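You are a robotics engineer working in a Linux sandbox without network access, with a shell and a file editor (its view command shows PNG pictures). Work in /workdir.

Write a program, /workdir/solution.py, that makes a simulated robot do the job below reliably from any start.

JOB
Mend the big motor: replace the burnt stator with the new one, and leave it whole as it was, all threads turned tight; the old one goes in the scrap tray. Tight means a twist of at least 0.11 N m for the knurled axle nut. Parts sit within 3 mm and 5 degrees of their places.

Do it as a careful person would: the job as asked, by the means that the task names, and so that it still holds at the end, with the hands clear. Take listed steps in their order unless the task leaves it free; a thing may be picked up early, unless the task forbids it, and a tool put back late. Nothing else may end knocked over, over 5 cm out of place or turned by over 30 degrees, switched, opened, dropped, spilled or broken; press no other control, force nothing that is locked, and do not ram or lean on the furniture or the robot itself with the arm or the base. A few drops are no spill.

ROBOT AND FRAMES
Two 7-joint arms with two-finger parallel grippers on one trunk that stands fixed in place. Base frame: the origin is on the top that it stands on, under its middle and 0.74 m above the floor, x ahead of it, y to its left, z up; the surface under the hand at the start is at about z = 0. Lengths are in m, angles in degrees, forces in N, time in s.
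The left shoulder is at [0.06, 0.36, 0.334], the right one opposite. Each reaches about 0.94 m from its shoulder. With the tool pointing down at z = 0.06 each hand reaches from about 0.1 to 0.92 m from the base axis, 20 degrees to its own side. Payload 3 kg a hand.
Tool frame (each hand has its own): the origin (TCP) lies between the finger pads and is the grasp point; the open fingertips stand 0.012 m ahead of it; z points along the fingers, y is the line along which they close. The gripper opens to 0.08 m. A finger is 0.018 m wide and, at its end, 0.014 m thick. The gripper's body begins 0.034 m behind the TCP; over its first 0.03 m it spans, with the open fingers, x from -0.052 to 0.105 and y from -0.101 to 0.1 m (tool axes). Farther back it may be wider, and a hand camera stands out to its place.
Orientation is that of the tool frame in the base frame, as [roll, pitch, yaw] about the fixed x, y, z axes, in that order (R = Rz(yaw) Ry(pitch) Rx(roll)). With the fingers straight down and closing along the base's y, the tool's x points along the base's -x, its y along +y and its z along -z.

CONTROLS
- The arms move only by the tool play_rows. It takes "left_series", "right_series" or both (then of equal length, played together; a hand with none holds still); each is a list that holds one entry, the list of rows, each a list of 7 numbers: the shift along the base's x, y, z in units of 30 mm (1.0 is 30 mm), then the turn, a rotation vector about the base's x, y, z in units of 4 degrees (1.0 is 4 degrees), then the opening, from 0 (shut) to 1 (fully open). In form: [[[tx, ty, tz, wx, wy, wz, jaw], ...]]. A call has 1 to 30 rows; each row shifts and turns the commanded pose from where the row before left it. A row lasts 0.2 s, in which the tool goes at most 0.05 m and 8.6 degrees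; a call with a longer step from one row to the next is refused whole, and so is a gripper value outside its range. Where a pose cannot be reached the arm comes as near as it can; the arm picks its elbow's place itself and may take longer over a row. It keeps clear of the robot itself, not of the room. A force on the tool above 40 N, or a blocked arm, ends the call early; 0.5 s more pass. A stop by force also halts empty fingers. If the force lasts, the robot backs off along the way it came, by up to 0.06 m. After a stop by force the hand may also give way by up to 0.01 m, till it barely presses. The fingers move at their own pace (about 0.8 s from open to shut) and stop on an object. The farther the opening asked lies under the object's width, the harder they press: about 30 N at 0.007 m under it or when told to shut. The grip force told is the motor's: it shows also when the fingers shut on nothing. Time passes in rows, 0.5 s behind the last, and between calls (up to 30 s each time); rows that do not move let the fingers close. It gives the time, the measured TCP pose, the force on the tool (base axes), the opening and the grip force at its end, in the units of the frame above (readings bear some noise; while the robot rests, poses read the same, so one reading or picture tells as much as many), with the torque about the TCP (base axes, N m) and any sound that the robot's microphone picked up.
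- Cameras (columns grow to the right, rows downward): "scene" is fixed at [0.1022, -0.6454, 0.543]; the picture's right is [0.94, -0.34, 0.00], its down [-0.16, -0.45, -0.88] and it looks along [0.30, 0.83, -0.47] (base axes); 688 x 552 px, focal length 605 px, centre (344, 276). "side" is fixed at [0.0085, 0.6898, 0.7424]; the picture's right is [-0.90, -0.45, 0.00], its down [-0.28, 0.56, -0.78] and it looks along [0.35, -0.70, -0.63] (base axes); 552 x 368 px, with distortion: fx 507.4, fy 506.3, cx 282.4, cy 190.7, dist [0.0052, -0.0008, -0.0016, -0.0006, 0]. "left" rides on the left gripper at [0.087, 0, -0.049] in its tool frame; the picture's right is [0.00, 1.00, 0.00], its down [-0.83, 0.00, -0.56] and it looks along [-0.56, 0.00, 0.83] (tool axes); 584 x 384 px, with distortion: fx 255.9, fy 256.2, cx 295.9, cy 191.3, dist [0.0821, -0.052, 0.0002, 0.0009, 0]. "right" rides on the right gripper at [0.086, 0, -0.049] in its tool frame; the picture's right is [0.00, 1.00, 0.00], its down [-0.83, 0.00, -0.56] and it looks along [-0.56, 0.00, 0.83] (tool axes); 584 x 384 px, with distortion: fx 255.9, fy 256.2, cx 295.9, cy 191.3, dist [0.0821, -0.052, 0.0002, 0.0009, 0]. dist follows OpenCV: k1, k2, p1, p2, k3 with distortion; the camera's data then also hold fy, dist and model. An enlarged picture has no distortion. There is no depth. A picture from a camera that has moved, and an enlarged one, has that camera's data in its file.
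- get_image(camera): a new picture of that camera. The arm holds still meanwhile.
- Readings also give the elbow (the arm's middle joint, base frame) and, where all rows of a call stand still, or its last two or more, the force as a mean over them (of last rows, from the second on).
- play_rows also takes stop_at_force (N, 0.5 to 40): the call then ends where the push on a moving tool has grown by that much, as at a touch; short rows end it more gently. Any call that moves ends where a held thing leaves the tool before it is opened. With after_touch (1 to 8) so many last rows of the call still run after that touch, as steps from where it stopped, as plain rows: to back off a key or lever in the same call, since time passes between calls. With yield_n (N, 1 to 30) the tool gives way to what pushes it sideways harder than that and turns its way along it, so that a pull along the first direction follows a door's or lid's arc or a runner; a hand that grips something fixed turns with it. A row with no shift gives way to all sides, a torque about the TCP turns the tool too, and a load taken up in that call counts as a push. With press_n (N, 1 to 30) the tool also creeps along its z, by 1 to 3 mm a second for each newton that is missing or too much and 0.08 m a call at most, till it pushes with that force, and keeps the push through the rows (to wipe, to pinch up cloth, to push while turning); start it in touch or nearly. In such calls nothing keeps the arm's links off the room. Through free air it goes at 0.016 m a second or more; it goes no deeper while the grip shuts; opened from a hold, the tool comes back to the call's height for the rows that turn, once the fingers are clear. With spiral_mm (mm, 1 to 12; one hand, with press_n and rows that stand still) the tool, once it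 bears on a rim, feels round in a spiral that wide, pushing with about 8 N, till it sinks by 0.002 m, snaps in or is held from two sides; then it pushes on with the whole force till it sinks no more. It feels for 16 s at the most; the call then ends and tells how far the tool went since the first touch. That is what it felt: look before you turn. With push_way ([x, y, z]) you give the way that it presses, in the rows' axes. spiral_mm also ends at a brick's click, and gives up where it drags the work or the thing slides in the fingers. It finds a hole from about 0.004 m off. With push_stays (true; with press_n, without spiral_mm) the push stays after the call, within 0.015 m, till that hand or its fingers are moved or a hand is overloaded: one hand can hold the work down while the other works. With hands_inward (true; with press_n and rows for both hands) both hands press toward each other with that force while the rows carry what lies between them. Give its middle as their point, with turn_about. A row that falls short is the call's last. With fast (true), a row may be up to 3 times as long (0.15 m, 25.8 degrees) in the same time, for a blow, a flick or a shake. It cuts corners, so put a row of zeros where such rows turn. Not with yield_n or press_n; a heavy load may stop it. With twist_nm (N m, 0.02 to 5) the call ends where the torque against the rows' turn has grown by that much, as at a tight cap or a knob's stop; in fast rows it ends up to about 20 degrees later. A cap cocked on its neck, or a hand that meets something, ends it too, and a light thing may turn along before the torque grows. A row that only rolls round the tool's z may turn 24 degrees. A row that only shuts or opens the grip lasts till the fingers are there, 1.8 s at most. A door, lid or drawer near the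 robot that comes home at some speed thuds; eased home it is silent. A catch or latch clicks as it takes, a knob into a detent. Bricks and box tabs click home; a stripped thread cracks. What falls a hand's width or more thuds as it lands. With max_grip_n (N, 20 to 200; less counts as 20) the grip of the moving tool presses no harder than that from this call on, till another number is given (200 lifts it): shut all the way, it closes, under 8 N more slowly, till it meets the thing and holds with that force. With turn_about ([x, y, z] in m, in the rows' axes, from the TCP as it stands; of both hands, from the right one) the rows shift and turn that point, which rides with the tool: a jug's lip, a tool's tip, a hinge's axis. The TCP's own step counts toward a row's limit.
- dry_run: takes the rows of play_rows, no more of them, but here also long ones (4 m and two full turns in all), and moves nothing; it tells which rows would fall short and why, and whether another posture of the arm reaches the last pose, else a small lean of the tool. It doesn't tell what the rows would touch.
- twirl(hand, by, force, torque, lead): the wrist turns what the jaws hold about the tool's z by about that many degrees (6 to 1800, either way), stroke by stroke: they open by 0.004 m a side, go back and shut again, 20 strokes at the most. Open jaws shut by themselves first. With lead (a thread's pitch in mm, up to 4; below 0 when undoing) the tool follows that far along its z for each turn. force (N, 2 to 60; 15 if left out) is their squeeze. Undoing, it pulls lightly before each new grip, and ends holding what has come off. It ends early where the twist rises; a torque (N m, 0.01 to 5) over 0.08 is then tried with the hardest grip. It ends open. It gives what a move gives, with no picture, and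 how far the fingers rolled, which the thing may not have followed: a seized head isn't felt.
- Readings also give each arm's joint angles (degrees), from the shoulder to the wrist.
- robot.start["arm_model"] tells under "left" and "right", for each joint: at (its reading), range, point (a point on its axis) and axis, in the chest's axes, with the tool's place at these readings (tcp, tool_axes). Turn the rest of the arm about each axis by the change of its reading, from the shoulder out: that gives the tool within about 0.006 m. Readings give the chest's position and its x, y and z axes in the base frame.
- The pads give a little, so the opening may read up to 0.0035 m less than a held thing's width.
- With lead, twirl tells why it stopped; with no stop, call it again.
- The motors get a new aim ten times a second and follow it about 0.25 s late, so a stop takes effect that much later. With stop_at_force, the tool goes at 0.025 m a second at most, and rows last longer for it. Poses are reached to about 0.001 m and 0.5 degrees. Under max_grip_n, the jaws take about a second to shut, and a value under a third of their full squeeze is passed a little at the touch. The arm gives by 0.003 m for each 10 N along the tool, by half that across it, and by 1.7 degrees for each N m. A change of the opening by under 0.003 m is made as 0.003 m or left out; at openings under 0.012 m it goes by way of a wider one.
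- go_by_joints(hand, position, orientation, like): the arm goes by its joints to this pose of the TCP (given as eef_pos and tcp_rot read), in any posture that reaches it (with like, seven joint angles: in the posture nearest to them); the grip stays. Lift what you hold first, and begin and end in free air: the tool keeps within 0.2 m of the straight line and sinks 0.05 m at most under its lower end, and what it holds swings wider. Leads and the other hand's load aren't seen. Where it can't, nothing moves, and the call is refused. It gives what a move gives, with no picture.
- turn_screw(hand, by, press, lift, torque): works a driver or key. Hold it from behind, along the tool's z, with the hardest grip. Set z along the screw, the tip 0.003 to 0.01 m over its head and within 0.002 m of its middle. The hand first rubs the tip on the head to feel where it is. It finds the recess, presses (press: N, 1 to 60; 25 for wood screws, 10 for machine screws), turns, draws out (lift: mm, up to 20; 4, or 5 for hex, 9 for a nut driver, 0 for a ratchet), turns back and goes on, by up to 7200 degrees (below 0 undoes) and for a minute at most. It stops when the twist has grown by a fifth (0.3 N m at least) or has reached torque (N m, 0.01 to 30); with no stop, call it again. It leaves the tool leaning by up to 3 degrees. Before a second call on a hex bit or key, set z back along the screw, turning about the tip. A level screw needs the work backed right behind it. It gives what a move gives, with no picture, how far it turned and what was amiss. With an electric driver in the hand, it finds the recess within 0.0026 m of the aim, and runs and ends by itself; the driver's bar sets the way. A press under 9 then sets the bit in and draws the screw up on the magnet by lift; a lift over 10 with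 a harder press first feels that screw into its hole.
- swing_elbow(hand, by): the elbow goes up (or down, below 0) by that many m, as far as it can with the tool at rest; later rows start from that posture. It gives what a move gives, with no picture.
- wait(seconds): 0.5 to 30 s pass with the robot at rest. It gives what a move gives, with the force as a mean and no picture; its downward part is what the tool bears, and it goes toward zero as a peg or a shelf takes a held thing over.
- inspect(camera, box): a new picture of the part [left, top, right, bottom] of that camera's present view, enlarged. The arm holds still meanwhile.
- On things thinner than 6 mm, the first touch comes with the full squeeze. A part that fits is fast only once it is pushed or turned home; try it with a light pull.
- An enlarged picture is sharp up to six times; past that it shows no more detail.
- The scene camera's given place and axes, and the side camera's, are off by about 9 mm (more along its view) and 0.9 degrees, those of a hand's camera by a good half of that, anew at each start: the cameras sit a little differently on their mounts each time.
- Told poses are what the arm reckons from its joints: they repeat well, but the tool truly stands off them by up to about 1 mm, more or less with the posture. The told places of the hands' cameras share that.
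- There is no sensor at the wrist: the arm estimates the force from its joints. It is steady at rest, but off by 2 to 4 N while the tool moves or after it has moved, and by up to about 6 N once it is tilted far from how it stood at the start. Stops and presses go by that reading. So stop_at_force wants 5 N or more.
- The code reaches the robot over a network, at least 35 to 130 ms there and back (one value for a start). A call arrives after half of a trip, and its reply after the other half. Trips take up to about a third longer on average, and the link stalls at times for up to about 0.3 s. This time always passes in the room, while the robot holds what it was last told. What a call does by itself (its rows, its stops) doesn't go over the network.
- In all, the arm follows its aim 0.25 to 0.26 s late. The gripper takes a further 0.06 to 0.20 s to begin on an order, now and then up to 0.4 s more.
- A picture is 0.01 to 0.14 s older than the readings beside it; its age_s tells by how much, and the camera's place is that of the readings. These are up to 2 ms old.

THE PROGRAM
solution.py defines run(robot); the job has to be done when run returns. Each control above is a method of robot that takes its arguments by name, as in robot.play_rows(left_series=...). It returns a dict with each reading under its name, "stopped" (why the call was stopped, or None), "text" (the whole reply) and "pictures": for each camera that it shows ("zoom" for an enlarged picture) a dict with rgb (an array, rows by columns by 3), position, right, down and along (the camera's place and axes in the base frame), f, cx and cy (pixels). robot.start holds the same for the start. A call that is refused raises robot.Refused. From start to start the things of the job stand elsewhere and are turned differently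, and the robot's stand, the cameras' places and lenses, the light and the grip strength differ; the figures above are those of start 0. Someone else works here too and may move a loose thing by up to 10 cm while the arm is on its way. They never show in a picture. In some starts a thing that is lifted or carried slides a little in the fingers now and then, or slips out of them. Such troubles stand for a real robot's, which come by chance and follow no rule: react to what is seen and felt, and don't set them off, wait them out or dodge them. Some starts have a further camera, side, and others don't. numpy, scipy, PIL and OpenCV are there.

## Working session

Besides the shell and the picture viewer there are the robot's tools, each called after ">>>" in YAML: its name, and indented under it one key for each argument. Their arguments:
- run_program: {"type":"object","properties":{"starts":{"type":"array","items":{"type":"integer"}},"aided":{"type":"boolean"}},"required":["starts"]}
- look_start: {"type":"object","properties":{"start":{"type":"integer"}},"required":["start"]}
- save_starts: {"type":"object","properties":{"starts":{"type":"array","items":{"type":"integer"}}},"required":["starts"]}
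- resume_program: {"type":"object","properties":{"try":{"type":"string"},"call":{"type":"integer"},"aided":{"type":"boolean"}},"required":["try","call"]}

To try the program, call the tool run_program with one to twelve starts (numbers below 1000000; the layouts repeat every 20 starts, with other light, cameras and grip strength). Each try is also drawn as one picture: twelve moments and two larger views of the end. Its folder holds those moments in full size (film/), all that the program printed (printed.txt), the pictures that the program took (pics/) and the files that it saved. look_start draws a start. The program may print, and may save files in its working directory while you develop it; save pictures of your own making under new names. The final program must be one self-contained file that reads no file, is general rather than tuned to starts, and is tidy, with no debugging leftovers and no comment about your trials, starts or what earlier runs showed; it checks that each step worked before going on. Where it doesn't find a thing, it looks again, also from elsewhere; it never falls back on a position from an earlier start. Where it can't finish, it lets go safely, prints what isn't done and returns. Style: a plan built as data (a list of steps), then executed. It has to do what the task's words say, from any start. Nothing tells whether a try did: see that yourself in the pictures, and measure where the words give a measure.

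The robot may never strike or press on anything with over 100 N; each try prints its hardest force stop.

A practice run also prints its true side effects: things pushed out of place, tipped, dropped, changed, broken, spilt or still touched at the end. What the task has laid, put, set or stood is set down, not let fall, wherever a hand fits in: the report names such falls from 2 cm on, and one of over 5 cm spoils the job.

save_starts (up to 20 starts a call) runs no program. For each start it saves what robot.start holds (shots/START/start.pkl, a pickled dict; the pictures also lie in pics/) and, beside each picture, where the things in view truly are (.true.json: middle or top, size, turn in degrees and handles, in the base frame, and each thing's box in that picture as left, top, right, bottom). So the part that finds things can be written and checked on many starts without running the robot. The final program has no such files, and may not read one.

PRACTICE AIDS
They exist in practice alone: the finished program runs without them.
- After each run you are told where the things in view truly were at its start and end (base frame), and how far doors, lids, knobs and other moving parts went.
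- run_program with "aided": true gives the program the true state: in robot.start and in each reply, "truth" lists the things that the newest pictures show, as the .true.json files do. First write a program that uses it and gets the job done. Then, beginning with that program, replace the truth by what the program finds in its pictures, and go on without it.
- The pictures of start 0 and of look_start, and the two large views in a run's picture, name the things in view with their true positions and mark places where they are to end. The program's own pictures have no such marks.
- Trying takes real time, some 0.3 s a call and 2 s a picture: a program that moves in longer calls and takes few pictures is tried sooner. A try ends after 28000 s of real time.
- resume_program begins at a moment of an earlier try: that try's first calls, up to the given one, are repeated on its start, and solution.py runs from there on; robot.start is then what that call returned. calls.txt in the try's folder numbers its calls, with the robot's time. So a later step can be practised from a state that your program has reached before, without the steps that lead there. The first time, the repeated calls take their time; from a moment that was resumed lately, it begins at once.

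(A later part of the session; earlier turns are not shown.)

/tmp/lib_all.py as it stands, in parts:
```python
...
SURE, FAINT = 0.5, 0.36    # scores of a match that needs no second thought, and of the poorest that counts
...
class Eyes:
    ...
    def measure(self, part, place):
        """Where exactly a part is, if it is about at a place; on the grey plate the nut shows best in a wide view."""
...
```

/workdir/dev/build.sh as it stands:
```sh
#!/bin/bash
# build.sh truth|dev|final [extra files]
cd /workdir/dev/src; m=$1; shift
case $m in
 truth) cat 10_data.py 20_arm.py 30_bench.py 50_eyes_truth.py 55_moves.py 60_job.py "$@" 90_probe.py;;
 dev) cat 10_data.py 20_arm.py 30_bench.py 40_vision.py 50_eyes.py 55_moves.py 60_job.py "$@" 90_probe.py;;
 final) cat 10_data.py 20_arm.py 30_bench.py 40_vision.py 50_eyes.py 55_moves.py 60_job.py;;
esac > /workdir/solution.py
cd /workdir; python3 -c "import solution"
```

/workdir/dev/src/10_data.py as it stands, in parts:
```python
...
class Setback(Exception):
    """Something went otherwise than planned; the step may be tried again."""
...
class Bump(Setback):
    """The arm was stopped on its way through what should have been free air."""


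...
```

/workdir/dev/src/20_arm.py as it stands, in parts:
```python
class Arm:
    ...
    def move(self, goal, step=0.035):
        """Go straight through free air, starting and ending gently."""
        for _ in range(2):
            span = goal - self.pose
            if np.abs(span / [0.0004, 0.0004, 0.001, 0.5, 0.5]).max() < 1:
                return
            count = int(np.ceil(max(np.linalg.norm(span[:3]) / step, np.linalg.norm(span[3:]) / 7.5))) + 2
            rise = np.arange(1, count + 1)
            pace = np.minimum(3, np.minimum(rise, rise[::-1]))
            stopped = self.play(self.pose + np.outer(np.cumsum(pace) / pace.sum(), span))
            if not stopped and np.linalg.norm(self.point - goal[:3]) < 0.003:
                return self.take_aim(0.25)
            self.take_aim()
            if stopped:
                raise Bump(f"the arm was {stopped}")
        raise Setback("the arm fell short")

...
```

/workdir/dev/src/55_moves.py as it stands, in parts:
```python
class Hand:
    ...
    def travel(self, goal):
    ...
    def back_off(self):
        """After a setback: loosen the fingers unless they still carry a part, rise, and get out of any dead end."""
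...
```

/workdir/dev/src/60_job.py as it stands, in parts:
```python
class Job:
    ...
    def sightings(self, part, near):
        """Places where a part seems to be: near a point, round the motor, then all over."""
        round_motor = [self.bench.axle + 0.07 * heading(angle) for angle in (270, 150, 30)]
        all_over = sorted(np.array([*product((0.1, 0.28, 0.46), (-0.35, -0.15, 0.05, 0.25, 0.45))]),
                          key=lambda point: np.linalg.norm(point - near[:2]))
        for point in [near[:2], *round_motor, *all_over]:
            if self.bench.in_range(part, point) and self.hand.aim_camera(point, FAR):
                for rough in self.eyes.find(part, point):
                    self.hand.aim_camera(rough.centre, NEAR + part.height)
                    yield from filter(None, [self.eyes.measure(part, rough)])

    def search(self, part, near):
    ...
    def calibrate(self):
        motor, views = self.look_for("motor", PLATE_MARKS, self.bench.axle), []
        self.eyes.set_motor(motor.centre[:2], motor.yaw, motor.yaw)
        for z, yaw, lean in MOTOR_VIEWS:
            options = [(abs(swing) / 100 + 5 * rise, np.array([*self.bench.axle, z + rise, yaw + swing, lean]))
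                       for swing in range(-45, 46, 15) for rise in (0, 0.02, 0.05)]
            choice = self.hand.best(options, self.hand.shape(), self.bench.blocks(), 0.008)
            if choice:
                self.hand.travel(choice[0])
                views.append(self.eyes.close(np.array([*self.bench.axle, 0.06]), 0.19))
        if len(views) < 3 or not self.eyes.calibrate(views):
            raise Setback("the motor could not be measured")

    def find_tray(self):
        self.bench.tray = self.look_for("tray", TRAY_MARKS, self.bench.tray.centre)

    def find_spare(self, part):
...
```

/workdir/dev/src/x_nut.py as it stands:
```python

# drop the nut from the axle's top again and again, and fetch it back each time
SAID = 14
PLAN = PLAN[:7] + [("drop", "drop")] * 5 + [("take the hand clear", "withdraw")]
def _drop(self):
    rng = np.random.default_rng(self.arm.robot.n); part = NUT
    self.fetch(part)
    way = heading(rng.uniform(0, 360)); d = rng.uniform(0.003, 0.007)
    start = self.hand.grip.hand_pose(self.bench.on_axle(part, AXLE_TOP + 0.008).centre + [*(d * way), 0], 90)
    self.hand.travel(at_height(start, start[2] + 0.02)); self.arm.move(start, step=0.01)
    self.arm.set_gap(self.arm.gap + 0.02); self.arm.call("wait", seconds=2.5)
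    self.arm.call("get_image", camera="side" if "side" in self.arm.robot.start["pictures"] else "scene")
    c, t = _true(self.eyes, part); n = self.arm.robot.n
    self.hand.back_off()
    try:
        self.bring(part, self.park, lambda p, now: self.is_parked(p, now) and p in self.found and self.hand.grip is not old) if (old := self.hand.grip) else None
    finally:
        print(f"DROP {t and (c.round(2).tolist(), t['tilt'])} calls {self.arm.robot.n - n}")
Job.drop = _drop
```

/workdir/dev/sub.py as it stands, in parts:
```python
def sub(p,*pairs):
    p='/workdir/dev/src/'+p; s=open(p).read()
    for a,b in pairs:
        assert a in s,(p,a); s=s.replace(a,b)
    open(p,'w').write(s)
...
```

```bash
cd /workdir/dev && rm -rf keep5 && cp -r src keep5 && python3 - <<'E'
from sub import *
sub('10_data.py',('"""The arm was stopped on its way through what should have been free air."""','"""The arm was stopped, or fell short, on its way through what should have been free air."""'))
sub('20_arm.py',('raise Setback("the arm fell short")','raise Bump("the arm fell short")'))
sub('55_moves.py',('''        if choice:
            self.travel(choice[0])
        return bool(choice)
''','''        try:
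            if choice:
                self.travel(choice[0])
        except Bump as bump:
            print(f"  {bump}")
            self.back_off()
            return False
        return bool(choice)
'''))
sub('60_job.py',('''                    yield from filter(None, [self.eyes.measure(part, rough)])
''','''                    yield self.eyes.measure(part, rough) or replace(rough, score=min(rough.score, SURE) - 0.15)
'''))
E
./build.sh dev x_nut.py && sed -n 1,100p src/90_probe.py
```

```text
import inspect as _inspect, pickle as _pickle, time as _time, traceback as _tb
np.set_printoptions(precision=4, suppress=True, linewidth=200)
_plain_run = run; SAID = globals().get("SAID", 9)


class _Proxy:
    def __init__(s, robot):
        s._r = robot; s.start = robot.start; s.Refused = robot.Refused; s.log = []; s.trace = []; s.n = 0; s.last = {}
    def __getattr__(s, name):
        def call(**k):
            r = getattr(s._r, name)(**k); s.n += 1
            fr = [f for f in _inspect.stack(0)[1:9]]
            path = [f.function for f in fr]
            loc = {}
            for f in fr[::-1]:
                for key in ("part", "place", "grip"):
                    v = f.frame.f_locals.get(key)
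                    if v is not None: loc[key] = v.name if key == "part" else dict(v.__dict__) if hasattr(v, "__dict__") else v
            if r.get("pictures"):
                pic = dict(list(r["pictures"].values())[0])
                pic["rgb"] = cv2.imencode(".png", np.ascontiguousarray(pic["rgb"]))[1]
                s.log.append(dict(n=s.n, path=path, loc=loc, pic=pic, truth=r.get("truth"),
                                  state=s.last))
            if "right_eef_pos" in r: s.last = {a: b for a, b in r.items() if a.startswith("right_")}
            heard = [l for l in r["text"].split("\n") if l.startswith("heard")]
            if "right_eef_pos" in r:
                s.trace.append(f"{s.n:4d} t={r['clock']:6.1f} {name:9s} {'<'.join(path[1:5]):44s} p={r['right_eef_pos']} r={r['right_tcp_rot']} F={r['right_ft_force']} Mz={r['right_moment'][2]} gap={r['right_finger_gap']} g={r['right_grip_force']} q={[int(q) for q in r['right_joint angles']]} {(r['stopped'] or '')[:110]} {heard or ''}")
            else:
                s.trace.append(f"{s.n:4d} {name} {r.get('right hand would fall short', '')[:200]}")
            if heard and "thud" in heard[0]: print("  HEARD", heard, "call", s.n)
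            return r
        return call


_TRUE = {"propeller": "large black propeller", "knurled nut": "knurled axle nut", "bell": "motor bell", "bearing": "ball bearing"}
def _true(eyes, part):
    for t in eyes.arm.robot.log[-1]["truth"] or []:
        if t["name"] == _TRUE.get(part.name, part.name): return np.array([*t["centre"][:2], np.mean(t["foot_top_z"])]), t
    return None, None
_measure, _in_hand = Eyes.measure, Eyes.in_hand
def _m(self, part, place):
    p = _measure(self, part, place); c, t = _true(self, part)
    print("  .place", self.arm.robot.n, part.name, p and (p.centre, round(p.yaw), round(p.tip), p.mounted), t and (t["centre"], t["yaw"], t["tilt"]))
    if t and p and (np.linalg.norm(p.centre - c) > 0.0035 or abs(wrap(p.tip - t["tilt"], 180)) > 8 and abs(p.tip + t["tilt"] - 180) > 8): print("  WRONG", self.arm.robot.n, part.name, 1000 * (p.centre - c), round(p.tip), t["tilt"])
    if t and not p and np.linalg.norm(place.centre - c) < 0.012: print("  MISSED", self.arm.robot.n, part.name, t["tilt"])
    return p
def _h(self, part, grip):
    g = _in_hand(self, part, grip); c, t = _true(self, part)
    print("  .in_hand", part.name, g and (1000 * (g.offset - grip.offset), round(g.tip(part.lean), 1)))
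    if t:
        off = (c - self.arm.point) @ self.arm.axes; print("  .truehand", part.name, 1000 * (off - grip.offset), t["tilt"])
        if g and np.linalg.norm(off - g.offset) > 0.003: print("  HANDWRONG", self.arm.robot.n, part.name, 1000 * (g.offset - off))
        if not g and np.linalg.norm(off - grip.offset) < 0.01: print("  HANDMISSED", self.arm.robot.n, part.name)
    return g
Eyes.measure, Eyes.in_hand = _m, _h
_survey, _fit_motor, _best_match = Eyes.survey, Eyes.fit_motor, Eyes.best_match
_fits = []
def _s(self):
    if _fits:
        v, share = max(_fits, key=lambda f: f[1]); print("  .calibrate", 6, share, v, *(f"{f[1]:.2f}" for f in _fits)); _fits.clear()
    m = _survey(self); print("  .survey", 1, self.bench.leaflet, self.bench.tray, m, self.bench.table.far_edge); return m
def _f(self, *a): r = _fit_motor(self, *a); _fits.append(r); return r
def _b(self, part, *a): p = _best_match(self, part, *a); print("  .measure", part.name, p and round(float(p.score), 2)); return p
Eyes.survey, Eyes.fit_motor, Eyes.best_match = _s, _f, _b


_give_up = Job.give_up
def _g(self):
    import sys
    if not isinstance(sys.exc_info()[1], (Setback, Unfinished)): print(_tb.format_exc())
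    _give_up(self)
Job.give_up = _g


def run(robot):
    proxy = _Proxy(robot); t0 = _time.time(); c0 = _time.process_time()
    try:
        import builtins, io, contextlib
        buf = io.StringIO()
        with contextlib.redirect_stdout(buf):
            try: _plain_run(proxy)
            except Exception: print(_tb.format_exc())
        open("log.txt", "w").write(buf.getvalue())
        step = ""; said = set()
        for line in buf.getvalue().split("\n"):
            if line.startswith("step "): step = line.split(":")[0][5:]
            elif line.strip() and not line.startswith(("  .", "not done", "  looking", "  the nut bears", "done", "  spiral", "  HEARD", "  WRONG", "  MISSED")) and line[:60] not in said and len(said) < SAID:
                said.add(line[:60]); print(step, line.strip()[:110])
        if "Traceback" in buf.getvalue(): print(buf.getvalue()[-500:])
    except Exception:
        print(_tb.format_exc())
    finally:
        _pickle.dump(proxy.log, open("shots.pkl", "wb"))
        open("trace.txt", "w").write("\n".join(proxy.trace))
        print(f"calls {proxy.n}, pictures {len(proxy.log)}, real {_time.time() - t0:.0f} s, cpu {_time.process_time() - c0:.0f} s")
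```

>>> run_program:
  starts: [46,66,26,86]
  aided: true

```text
start 46: the program ran to its end; ended at 643 s after 418 calls; force stops 0; side effects: none; picture: runs/059_start46/film.png
truly, at the start (base frame, m): new stator middle [0.098, -0.04, 0.007], turned -47.0 degrees; motor bell middle [0.191, 0.178, 0.07], turned -90.0 degrees; large black propeller middle [0.191, 0.178, 0.108], turned -90.0 degrees; lift scrap top [0.225, -0.014, 0.004], turned -84.0 degrees; motor leaflet middle [0.432, 0.133, 0.133], turned -81.0 degrees
truly, at the end (base frame, m): new stator middle [0.097, -0.04, 0.007], turned -47.0 degrees; motor bell middle [0.191, 0.178, 0.07], turned -91.0 degrees; red spacer middle [0.191, 0.178, 0.092], turned -92.0 degrees; knurled axle nut middle [0.38, -0.192, 0.006], turned 22.0 degrees; large black propeller middle [0.292, -0.163, 0.024], turned -160.0 degrees; lift scrap top [0.225, -0.014, 0.004], turned -84.0 degrees; scrap tray middle [0.225, -0.014, 0.014], turned -84.0 degrees; main board middle [0.226, -0.392, 0.019], turned -2.0 degrees; motor leaflet middle [0.432, 0.133, 0.133], turned -81.0 degrees; transmitter face shell middle [0.281, -0.532, 0.019], turned -88.0 degrees; blue stick gimbal middle [0.146, -0.497, 0.025], turned -95.0 degrees
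7 knurled nut: it slipped out of the fingers
8 DROP ([0.3, 0.15, 0.01], 0) calls 38
9 DROP ([0.11, 0.24, 0.01], 90) calls 135
10 the arm has no way there
10 stopped: KeyError(Part(name='knurled nut', radius=0.011, height=0.012, seat=0.099, hold=0.0135, lean=0.0, peri
10 Traceback (most recent call last):
10 File "solution.py", line 1729, in run
10 job.attempt(*step)
10 ~~~~~~~~~~~^^^^^^^
10 File "solution.py", line 1702, in attempt
10 return getattr(self, step)(*arguments)
10 ~~~~~~~~~~~~~~~~~~~^^^^^^^^^^^^
10 File "solution.py", line 1742, in _drop
10 self.fetch(part)
"solution.py", line 1742, in _drop
    self.fetch(part)
    ~~~~~~~~~~^^^^^^
  File "solution.py", line 1429, in fetch
    place, grip = self.reach_round(part)
                  ~~~~~~~~~~~~~~~~^^^^^^
  File "solution.py", line 1414, in reach_round
    expected = self.bench.places[part]
               ~~~~~~~~~~~~~~~~~^^^^^^
KeyError: Part(name='knurled nut', radius=0.011, height=0.012, seat=0.099, hold=0.0135, lean=0.0, period=0, two_sided=True)

not done: drop; drop; drop; take the hand clear

calls 418, pictures 85, real 346 s, cpu 90 s

start 66: the program ran to its end; ended at 964 s after 1083 calls; force stops 0; side effects: none; picture: runs/059_start66/film.png
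truly, at the start (base frame, m): new stator middle [0.098, -0.04, 0.007], turned -47.0 degrees; motor bell middle [0.191, 0.178, 0.07], turned -90.0 degrees; large black propeller middle [0.191, 0.178, 0.108], turned -90.0 degrees; lift scrap top [0.225, -0.014, 0.004], turned -84.0 degrees; motor leaflet middle [0.432, 0.133, 0.133], turned -81.0 degrees
truly, at the end (base frame, m): new stator middle [0.098, -0.04, 0.007], turned -47.0 degrees; motor bell middle [0.191, 0.177, 0.07], turned -90.0 degrees; red spacer middle [0.191, 0.178, 0.092], turned -90.0 degrees; knurled axle nut middle [0.152, -0.115, 0.006], turned -55.0 degrees; large black propeller middle [0.315, -0.172, 0.024], turned -160.0 degrees; lift scrap top [0.226, -0.017, 0.004], turned -83.0 degrees; scrap tray middle [0.226, -0.017, 0.014], turned -83.0 degrees; main board middle [0.226, -0.392, 0.019], turned -2.0 degrees; motor leaflet middle [0.432, 0.133, 0.133], turned -81.0 degrees
8 DROP ([0.15, 0.1, 0.01], 0) calls 37
9 DROP ([0.21, 0.26, 0.01], 0) calls 40
10 knurled nut: the arm fell short
10 DROP ([0.2, 0.38, 0.01], 0) calls 222
11 DROP ([0.2, 0.06, 0.01], 0) calls 37
12 DROP ([0.32, 0.07, 0.01], 90) calls 531
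calls 1083, pictures 105, real 491 s, cpu 106 s

start 26: the program ran to its end; ended at 608 s after 361 calls; force stops 0; side effects: none; picture: runs/059_start26/film.png
truly, at the start (base frame, m): new stator middle [0.098, -0.04, 0.007], turned -47.0 degrees; motor bell middle [0.191, 0.178, 0.07], turned -90.0 degrees; large black propeller middle [0.191, 0.178, 0.108], turned -90.0 degrees; lift scrap top [0.225, -0.014, 0.004], turned -84.0 degrees; motor leaflet middle [0.432, 0.133, 0.133], turned -81.0 degrees
truly, at the end (base frame, m): new stator middle [0.098, -0.04, 0.007], turned -47.0 degrees; brass collar middle [0.139, 0.076, 0.004], turned -100.0 degrees; ball bearing middle [0.29, 0.118, 0.004], turned -160.0 degrees; motor bell middle [0.076, 0.117, 0.02], turned -140.0 degrees; red spacer middle [0.208, 0.078, 0.007], turned -80.0 degrees; knurled axle nut middle [0.126, 0.211, 0.01], turned 113.0 degrees; large black propeller middle [0.394, -0.185, 0.024], turned -140.0 degrees; burnt stator middle [0.254, -0.125, 0.007], turned -145.0 degrees; lift scrap top [0.225, -0.014, 0.004], turned -84.0 degrees; scrap tray middle [0.225, -0.014, 0.014], turned -84.0 degrees; motor leaflet middle [0.432, 0.133, 0.133], turned -81.0 degrees; main board middle [0.226, -0.392, 0.019], turned -2.0 degrees; blue stick gimbal middle [0.146, -0.497, 0.025], turned -95.0 degrees
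7 knurled nut: it slipped out of the fingers
8 DROP ([0.13, 0.21, 0.01], 25) calls 200
8 stopped: Unfinished('the hand cannot get at the knurled nut')
calls 361, pictures 53, real 351 s, cpu 127 s

start 86: the program ran to its end; ended at 378 s after 170 calls; force stops 0; side effects: none; picture: runs/059_start86/film.png
truly, at the start (base frame, m): new stator middle [0.098, -0.04, 0.007], turned -47.0 degrees; motor bell middle [0.191, 0.178, 0.07], turned -90.0 degrees; large black propeller middle [0.191, 0.178, 0.108], turned -90.0 degrees; lift scrap top [0.225, -0.014, 0.004], turned -84.0 degrees; motor leaflet middle [0.432, 0.133, 0.133], turned -81.0 degrees
truly, at the end (base frame, m): new stator middle [0.098, -0.04, 0.007], turned -47.0 degrees; motor bell middle [0.191, 0.177, 0.07], turned -90.0 degrees; red spacer middle [0.191, 0.177, 0.092], turned -90.0 degrees; knurled axle nut middle [0.085, 0.268, 0.006], turned 62.0 degrees; large black propeller middle [0.291, -0.163, 0.024], turned -160.0 degrees; burnt stator middle [0.191, 0.178, 0.056], turned -90.0 degrees; lift scrap top [0.225, -0.014, 0.004], turned -84.0 degrees; motor leaflet middle [0.432, 0.133, 0.133], turned -81.0 degrees; scrap tray middle [0.225, -0.014, 0.014], turned -84.0 degrees
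8 DROP ([0.08, 0.27, 0.01], 0) calls 22
8 stopped: Unfinished('the hand cannot get at the knurled nut')
calls 170, pictures 32, real 201 s, cpu 44 s
```

```bash
cd /workdir/dev && ./build.sh dev
```

```text
(no output)
```

>>> run_program:
  starts: [206,246,266,286,306,326,346,366,254,257,274,277]
  aided: true

```text
start 206: the program ran to its end; ended at 963 s after 495 calls; force stops 0; side effects: none; picture: runs/060_start206/film.png
truly, at the start (base frame, m): new stator middle [0.098, -0.04, 0.007], turned -47.0 degrees; motor bell middle [0.191, 0.178, 0.07], turned -90.0 degrees; large black propeller middle [0.191, 0.178, 0.108], turned -90.0 degrees; lift scrap top [0.225, -0.014, 0.004], turned -84.0 degrees; motor leaflet middle [0.432, 0.133, 0.133], turned -81.0 degrees; scrap tray middle [0.225, -0.014, 0.014], turned -84.0 degrees
truly, at the end (base frame, m): new stator middle [0.191, 0.177, 0.056], turned -30.0 degrees; motor bell middle [0.191, 0.178, 0.07], turned -121.0 degrees; large black propeller middle [0.191, 0.178, 0.108], turned -90.0 degrees; burnt stator middle [0.222, -0.015, 0.011], turned -14.0 degrees; lift scrap top [0.225, -0.014, 0.004], turned -84.0 degrees; scrap tray middle [0.225, -0.014, 0.014], turned -84.0 degrees; motor leaflet middle [0.432, 0.133, 0.133], turned -81.0 degrees
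12 burnt stator: it slipped out of the fingers
calls 495, pictures 84, real 458 s, cpu 68 s

start 246: the program ran to its end; ended at 871 s after 428 calls; force stops 0; side effects: none; picture: runs/060_start246/film.png
truly, at the start (base frame, m): new stator middle [0.098, -0.04, 0.007], turned -47.0 degrees; motor bell middle [0.191, 0.178, 0.07], turned -90.0 degrees; large black propeller middle [0.191, 0.177, 0.108], turned -90.0 degrees; lift scrap top [0.225, -0.015, 0.004], turned -84.0 degrees; motor leaflet middle [0.432, 0.133, 0.133], turned -81.0 degrees
truly, at the end (base frame, m): new stator middle [0.191, 0.178, 0.056], turned -30.0 degrees; motor bell middle [0.191, 0.177, 0.07], turned -90.0 degrees; large black propeller middle [0.191, 0.177, 0.108], turned -90.0 degrees; burnt stator middle [0.226, -0.014, 0.011], turned -119.0 degrees; lift scrap top [0.225, -0.015, 0.004], turned -84.0 degrees; scrap tray middle [0.225, -0.015, 0.014], turned -84.0 degrees; motor leaflet middle [0.432, 0.133, 0.133], turned -81.0 degrees
calls 428, pictures 74, real 372 s, cpu 28 s

start 266: the program ran to its end; ended at 846 s after 426 calls; force stops 0; side effects: none; picture: runs/060_start266/film.png
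truly, at the start (base frame, m): new stator middle [0.098, -0.04, 0.007], turned -47.0 degrees; motor bell middle [0.191, 0.178, 0.07], turned -90.0 degrees; large black propeller middle [0.191, 0.178, 0.108], turned -90.0 degrees; lift scrap top [0.225, -0.014, 0.004], turned -84.0 degrees; motor leaflet middle [0.432, 0.133, 0.133], turned -81.0 degrees
truly, at the end (base frame, m): new stator middle [0.191, 0.177, 0.056], turned -30.0 degrees; motor bell middle [0.191, 0.178, 0.07], turned -94.0 degrees; large black propeller middle [0.191, 0.178, 0.108], turned -90.0 degrees; burnt stator middle [0.225, -0.014, 0.011], turned -119.0 degrees; lift scrap top [0.225, -0.014, 0.004], turned -84.0 degrees; scrap tray middle [0.225, -0.014, 0.014], turned -84.0 degrees; motor leaflet middle [0.432, 0.133, 0.133], turned -81.0 degrees
calls 426, pictures 74, real 363 s, cpu 27 s

start 286: the program ran to its end; ended at 869 s after 485 calls; force stops 0; side effects: none; picture: runs/060_start286/film.png
truly, at the start (base frame, m): new stator middle [0.098, -0.04, 0.007], turned -47.0 degrees; motor bell middle [0.191, 0.178, 0.07], turned -90.0 degrees; large black propeller middle [0.191, 0.178, 0.108], turned -90.0 degrees; lift scrap top [0.225, -0.014, 0.004], turned -84.0 degrees; motor leaflet middle [0.432, 0.133, 0.133], turned -81.0 degrees; scrap tray middle [0.225, -0.014, 0.014], turned -84.0 degrees
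truly, at the end (base frame, m): new stator middle [0.191, 0.177, 0.056], turned 0.0 degrees; motor bell middle [0.191, 0.178, 0.07], turned -91.0 degrees; large black propeller middle [0.191, 0.178, 0.108], turned -90.0 degrees; burnt stator middle [0.225, -0.014, 0.011], turned -119.0 degrees; lift scrap top [0.225, -0.014, 0.004], turned -84.0 degrees; scrap tray middle [0.225, -0.014, 0.014], turned -84.0 degrees; motor leaflet middle [0.432, 0.133, 0.133], turned -81.0 degrees
calls 485, pictures 78, real 383 s, cpu 33 s

start 306: the program ran to its end; ended at 878 s after 447 calls; force stops 0; side effects: none; picture: runs/060_start306/film.png
truly, at the start (base frame, m): new stator middle [0.098, -0.04, 0.007], turned -47.0 degrees; motor bell middle [0.191, 0.178, 0.07], turned -90.0 degrees; large black propeller middle [0.191, 0.178, 0.108], turned -90.0 degrees; lift scrap top [0.225, -0.014, 0.004], turned -84.0 degrees; motor leaflet middle [0.432, 0.133, 0.133], turned -81.0 degrees
truly, at the end (base frame, m): new stator middle [0.191, 0.177, 0.056], turned -60.0 degrees; motor bell middle [0.191, 0.177, 0.07], turned -87.0 degrees; large black propeller middle [0.191, 0.177, 0.108], turned -89.0 degrees; burnt stator middle [0.226, -0.014, 0.011], turned -119.0 degrees; lift scrap top [0.225, -0.014, 0.004], turned -84.0 degrees; scrap tray middle [0.225, -0.014, 0.014], turned -84.0 degrees; motor leaflet middle [0.432, 0.133, 0.133], turned -81.0 degrees
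calls 447, pictures 78, real 384 s, cpu 33 s

start 326: the program ran to its end; ended at 847 s after 427 calls; force stops 0; side effects: none; picture: runs/060_start326/film.png
truly, at the start (base frame, m): new stator middle [0.098, -0.04, 0.007], turned -47.0 degrees; motor bell middle [0.191, 0.178, 0.07], turned -90.0 degrees; large black propeller middle [0.191, 0.177, 0.108], turned -90.0 degrees; lift scrap top [0.225, -0.015, 0.004], turned -84.0 degrees; motor leaflet middle [0.432, 0.133, 0.133], turned -81.0 degrees
truly, at the end (base frame, m): new stator middle [0.191, 0.178, 0.056], turned -30.0 degrees; motor bell middle [0.191, 0.177, 0.07], turned -90.0 degrees; large black propeller middle [0.191, 0.177, 0.108], turned -90.0 degrees; burnt stator middle [0.225, -0.015, 0.011], turned -119.0 degrees; lift scrap top [0.225, -0.015, 0.004], turned -84.0 degrees; scrap tray middle [0.225, -0.015, 0.014], turned -84.0 degrees; motor leaflet middle [0.432, 0.133, 0.133], turned -81.0 degrees
calls 427, pictures 74, real 367 s, cpu 28 s

start 346: the program ran to its end; ended at 862 s after 425 calls; force stops 0; side effects: none; picture: runs/060_start346/film.png
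truly, at the start (base frame, m): new stator middle [0.098, -0.04, 0.007], turned -47.0 degrees; motor bell middle [0.191, 0.178, 0.07], turned -90.0 degrees; large black propeller middle [0.191, 0.178, 0.108], turned -90.0 degrees; lift scrap top [0.225, -0.014, 0.004], turned -84.0 degrees; motor leaflet middle [0.432, 0.133, 0.133], turned -81.0 degrees
truly, at the end (base frame, m): new stator middle [0.191, 0.178, 0.056], turned -30.0 degrees; motor bell middle [0.19, 0.178, 0.07], turned -90.0 degrees; large black propeller middle [0.19, 0.178, 0.108], turned -90.0 degrees; burnt stator middle [0.225, -0.014, 0.011], turned -120.0 degrees; lift scrap top [0.225, -0.014, 0.004], turned -84.0 degrees; scrap tray middle [0.225, -0.014, 0.014], turned -84.0 degrees; motor leaflet middle [0.432, 0.133, 0.133], turned -81.0 degrees
calls 425, pictures 74, real 369 s, cpu 28 s

start 366: the program ran to its end; ended at 896 s after 448 calls; force stops 0; side effects: none; picture: runs/060_start366/film.png
truly, at the start (base frame, m): new stator middle [0.098, -0.04, 0.007], turned -47.0 degrees; motor bell middle [0.191, 0.178, 0.07], turned -90.0 degrees; large black propeller middle [0.191, 0.177, 0.108], turned -90.0 degrees; lift scrap top [0.225, -0.015, 0.004], turned -84.0 degrees; motor leaflet middle [0.432, 0.133, 0.133], turned -81.0 degrees; scrap tray middle [0.225, -0.015, 0.014], turned -84.0 degrees
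truly, at the end (base frame, m): new stator middle [0.191, 0.177, 0.056], turned -30.0 degrees; motor bell middle [0.192, 0.177, 0.07], turned -88.0 degrees; large black propeller middle [0.192, 0.177, 0.108], turned -90.0 degrees; burnt stator middle [0.225, -0.015, 0.011], turned -119.0 degrees; lift scrap top [0.225, -0.015, 0.004], turned -84.0 degrees; scrap tray middle [0.225, -0.015, 0.014], turned -84.0 degrees; motor leaflet middle [0.432, 0.133, 0.133], turned -81.0 degrees
calls 448, pictures 80, real 372 s, cpu 32 s

start 254: the program ran to its end; ended at 1165 s after 457 calls; force stops 0; side effects: none; picture: runs/060_start254/film.png
truly, at the start (base frame, m): new stator middle [0.186, 0.064, 0.007], turned -61.0 degrees; motor bell middle [0.191, 0.228, 0.07], turned -90.0 degrees; large black propeller middle [0.191, 0.227, 0.108], turned -90.0 degrees; lift scrap top [0.237, -0.051, 0.004], turned -107.0 degrees; motor leaflet middle [0.412, 0.321, 0.133], turned -76.0 degrees
truly, at the end (base frame, m): new stator middle [0.191, 0.227, 0.056], turned -120.0 degrees; motor bell middle [0.19, 0.227, 0.07], turned -60.0 degrees; large black propeller middle [0.19, 0.227, 0.108], turned -90.0 degrees; burnt stator middle [0.238, -0.052, 0.011], turned -128.0 degrees; lift scrap top [0.237, -0.051, 0.004], turned -107.0 degrees; scrap tray middle [0.237, -0.051, 0.014], turned -107.0 degrees; motor leaflet middle [0.412, 0.321, 0.133], turned -76.0 degrees; main board middle [0.226, -0.343, 0.019], turned -2.0 degrees
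16 bell: it slipped out of the fingers
calls 457, pictures 77, real 436 s, cpu 34 s

start 257: the program ran to its end; ended at 862 s after 441 calls; force stops 0; side effects: none; picture: runs/060_start257/film.png
truly, at the start (base frame, m): new stator middle [0.124, 0.126, 0.007], turned -16.0 degrees; motor bell middle [0.291, 0.278, 0.07], turned -90.0 degrees; large black propeller middle [0.291, 0.278, 0.108], turned -90.0 degrees; lift scrap top [0.234, 0.033, 0.004], turned 158.0 degrees; motor leaflet middle [0.595, 0.194, 0.133], turned -90.0 degrees
truly, at the end (base frame, m): new stator middle [0.291, 0.277, 0.056], turned -30.0 degrees; motor bell middle [0.291, 0.277, 0.07], turned 32.0 degrees; large black propeller middle [0.291, 0.277, 0.108], turned -90.0 degrees; burnt stator middle [0.234, 0.031, 0.011], turned 2.0 degrees; lift scrap top [0.234, 0.033, 0.004], turned 158.0 degrees; scrap tray middle [0.234, 0.033, 0.014], turned 158.0 degrees; motor leaflet middle [0.595, 0.194, 0.133], turned -90.0 degrees
calls 441, pictures 74, real 356 s, cpu 31 s

start 274: the program ran to its end; ended at 1187 s after 457 calls; force stops 0; side effects: none; picture: runs/060_start274/film.png
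truly, at the start (base frame, m): new stator middle [0.186, 0.064, 0.007], turned -61.0 degrees; motor bell middle [0.191, 0.228, 0.07], turned -90.0 degrees; large black propeller middle [0.191, 0.227, 0.108], turned -90.0 degrees; lift scrap top [0.237, -0.051, 0.004], turned -107.0 degrees; motor leaflet middle [0.412, 0.321, 0.133], turned -76.0 degrees
truly, at the end (base frame, m): new stator middle [0.191, 0.228, 0.056], turned -120.0 degrees; motor bell middle [0.192, 0.227, 0.07], turned -88.0 degrees; large black propeller middle [0.192, 0.227, 0.108], turned -91.0 degrees; burnt stator middle [0.239, -0.051, 0.011], turned -128.0 degrees; lift scrap top [0.237, -0.051, 0.004], turned -107.0 degrees; scrap tray middle [0.237, -0.051, 0.014], turned -107.0 degrees; motor leaflet middle [0.412, 0.321, 0.133], turned -76.0 degrees; main board middle [0.226, -0.343, 0.019], turned -2.0 degrees
calls 457, pictures 74, real 461 s, cpu 29 s

start 277: the program ran to its end; ended at 902 s after 443 calls; force stops 0; side effects: none; picture: runs/060_start277/film.png
truly, at the start (base frame, m): new stator middle [0.124, 0.126, 0.007], turned -16.0 degrees; motor bell middle [0.291, 0.278, 0.07], turned -90.0 degrees; large black propeller middle [0.291, 0.278, 0.108], turned -90.0 degrees; lift scrap top [0.234, 0.033, 0.004], turned 158.0 degrees; motor leaflet middle [0.595, 0.194, 0.133], turned -90.0 degrees
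truly, at the end (base frame, m): new stator middle [0.291, 0.277, 0.056], turned -90.0 degrees; motor bell middle [0.291, 0.278, 0.07], turned 30.0 degrees; large black propeller middle [0.291, 0.278, 0.108], turned -90.0 degrees; burnt stator middle [0.235, 0.034, 0.011], turned 4.0 degrees; lift scrap top [0.234, 0.033, 0.004], turned 158.0 degrees; scrap tray middle [0.234, 0.033, 0.014], turned 158.0 degrees; motor leaflet middle [0.595, 0.194, 0.133], turned -90.0 degrees
calls 443, pictures 74, real 373 s, cpu 30 s
```

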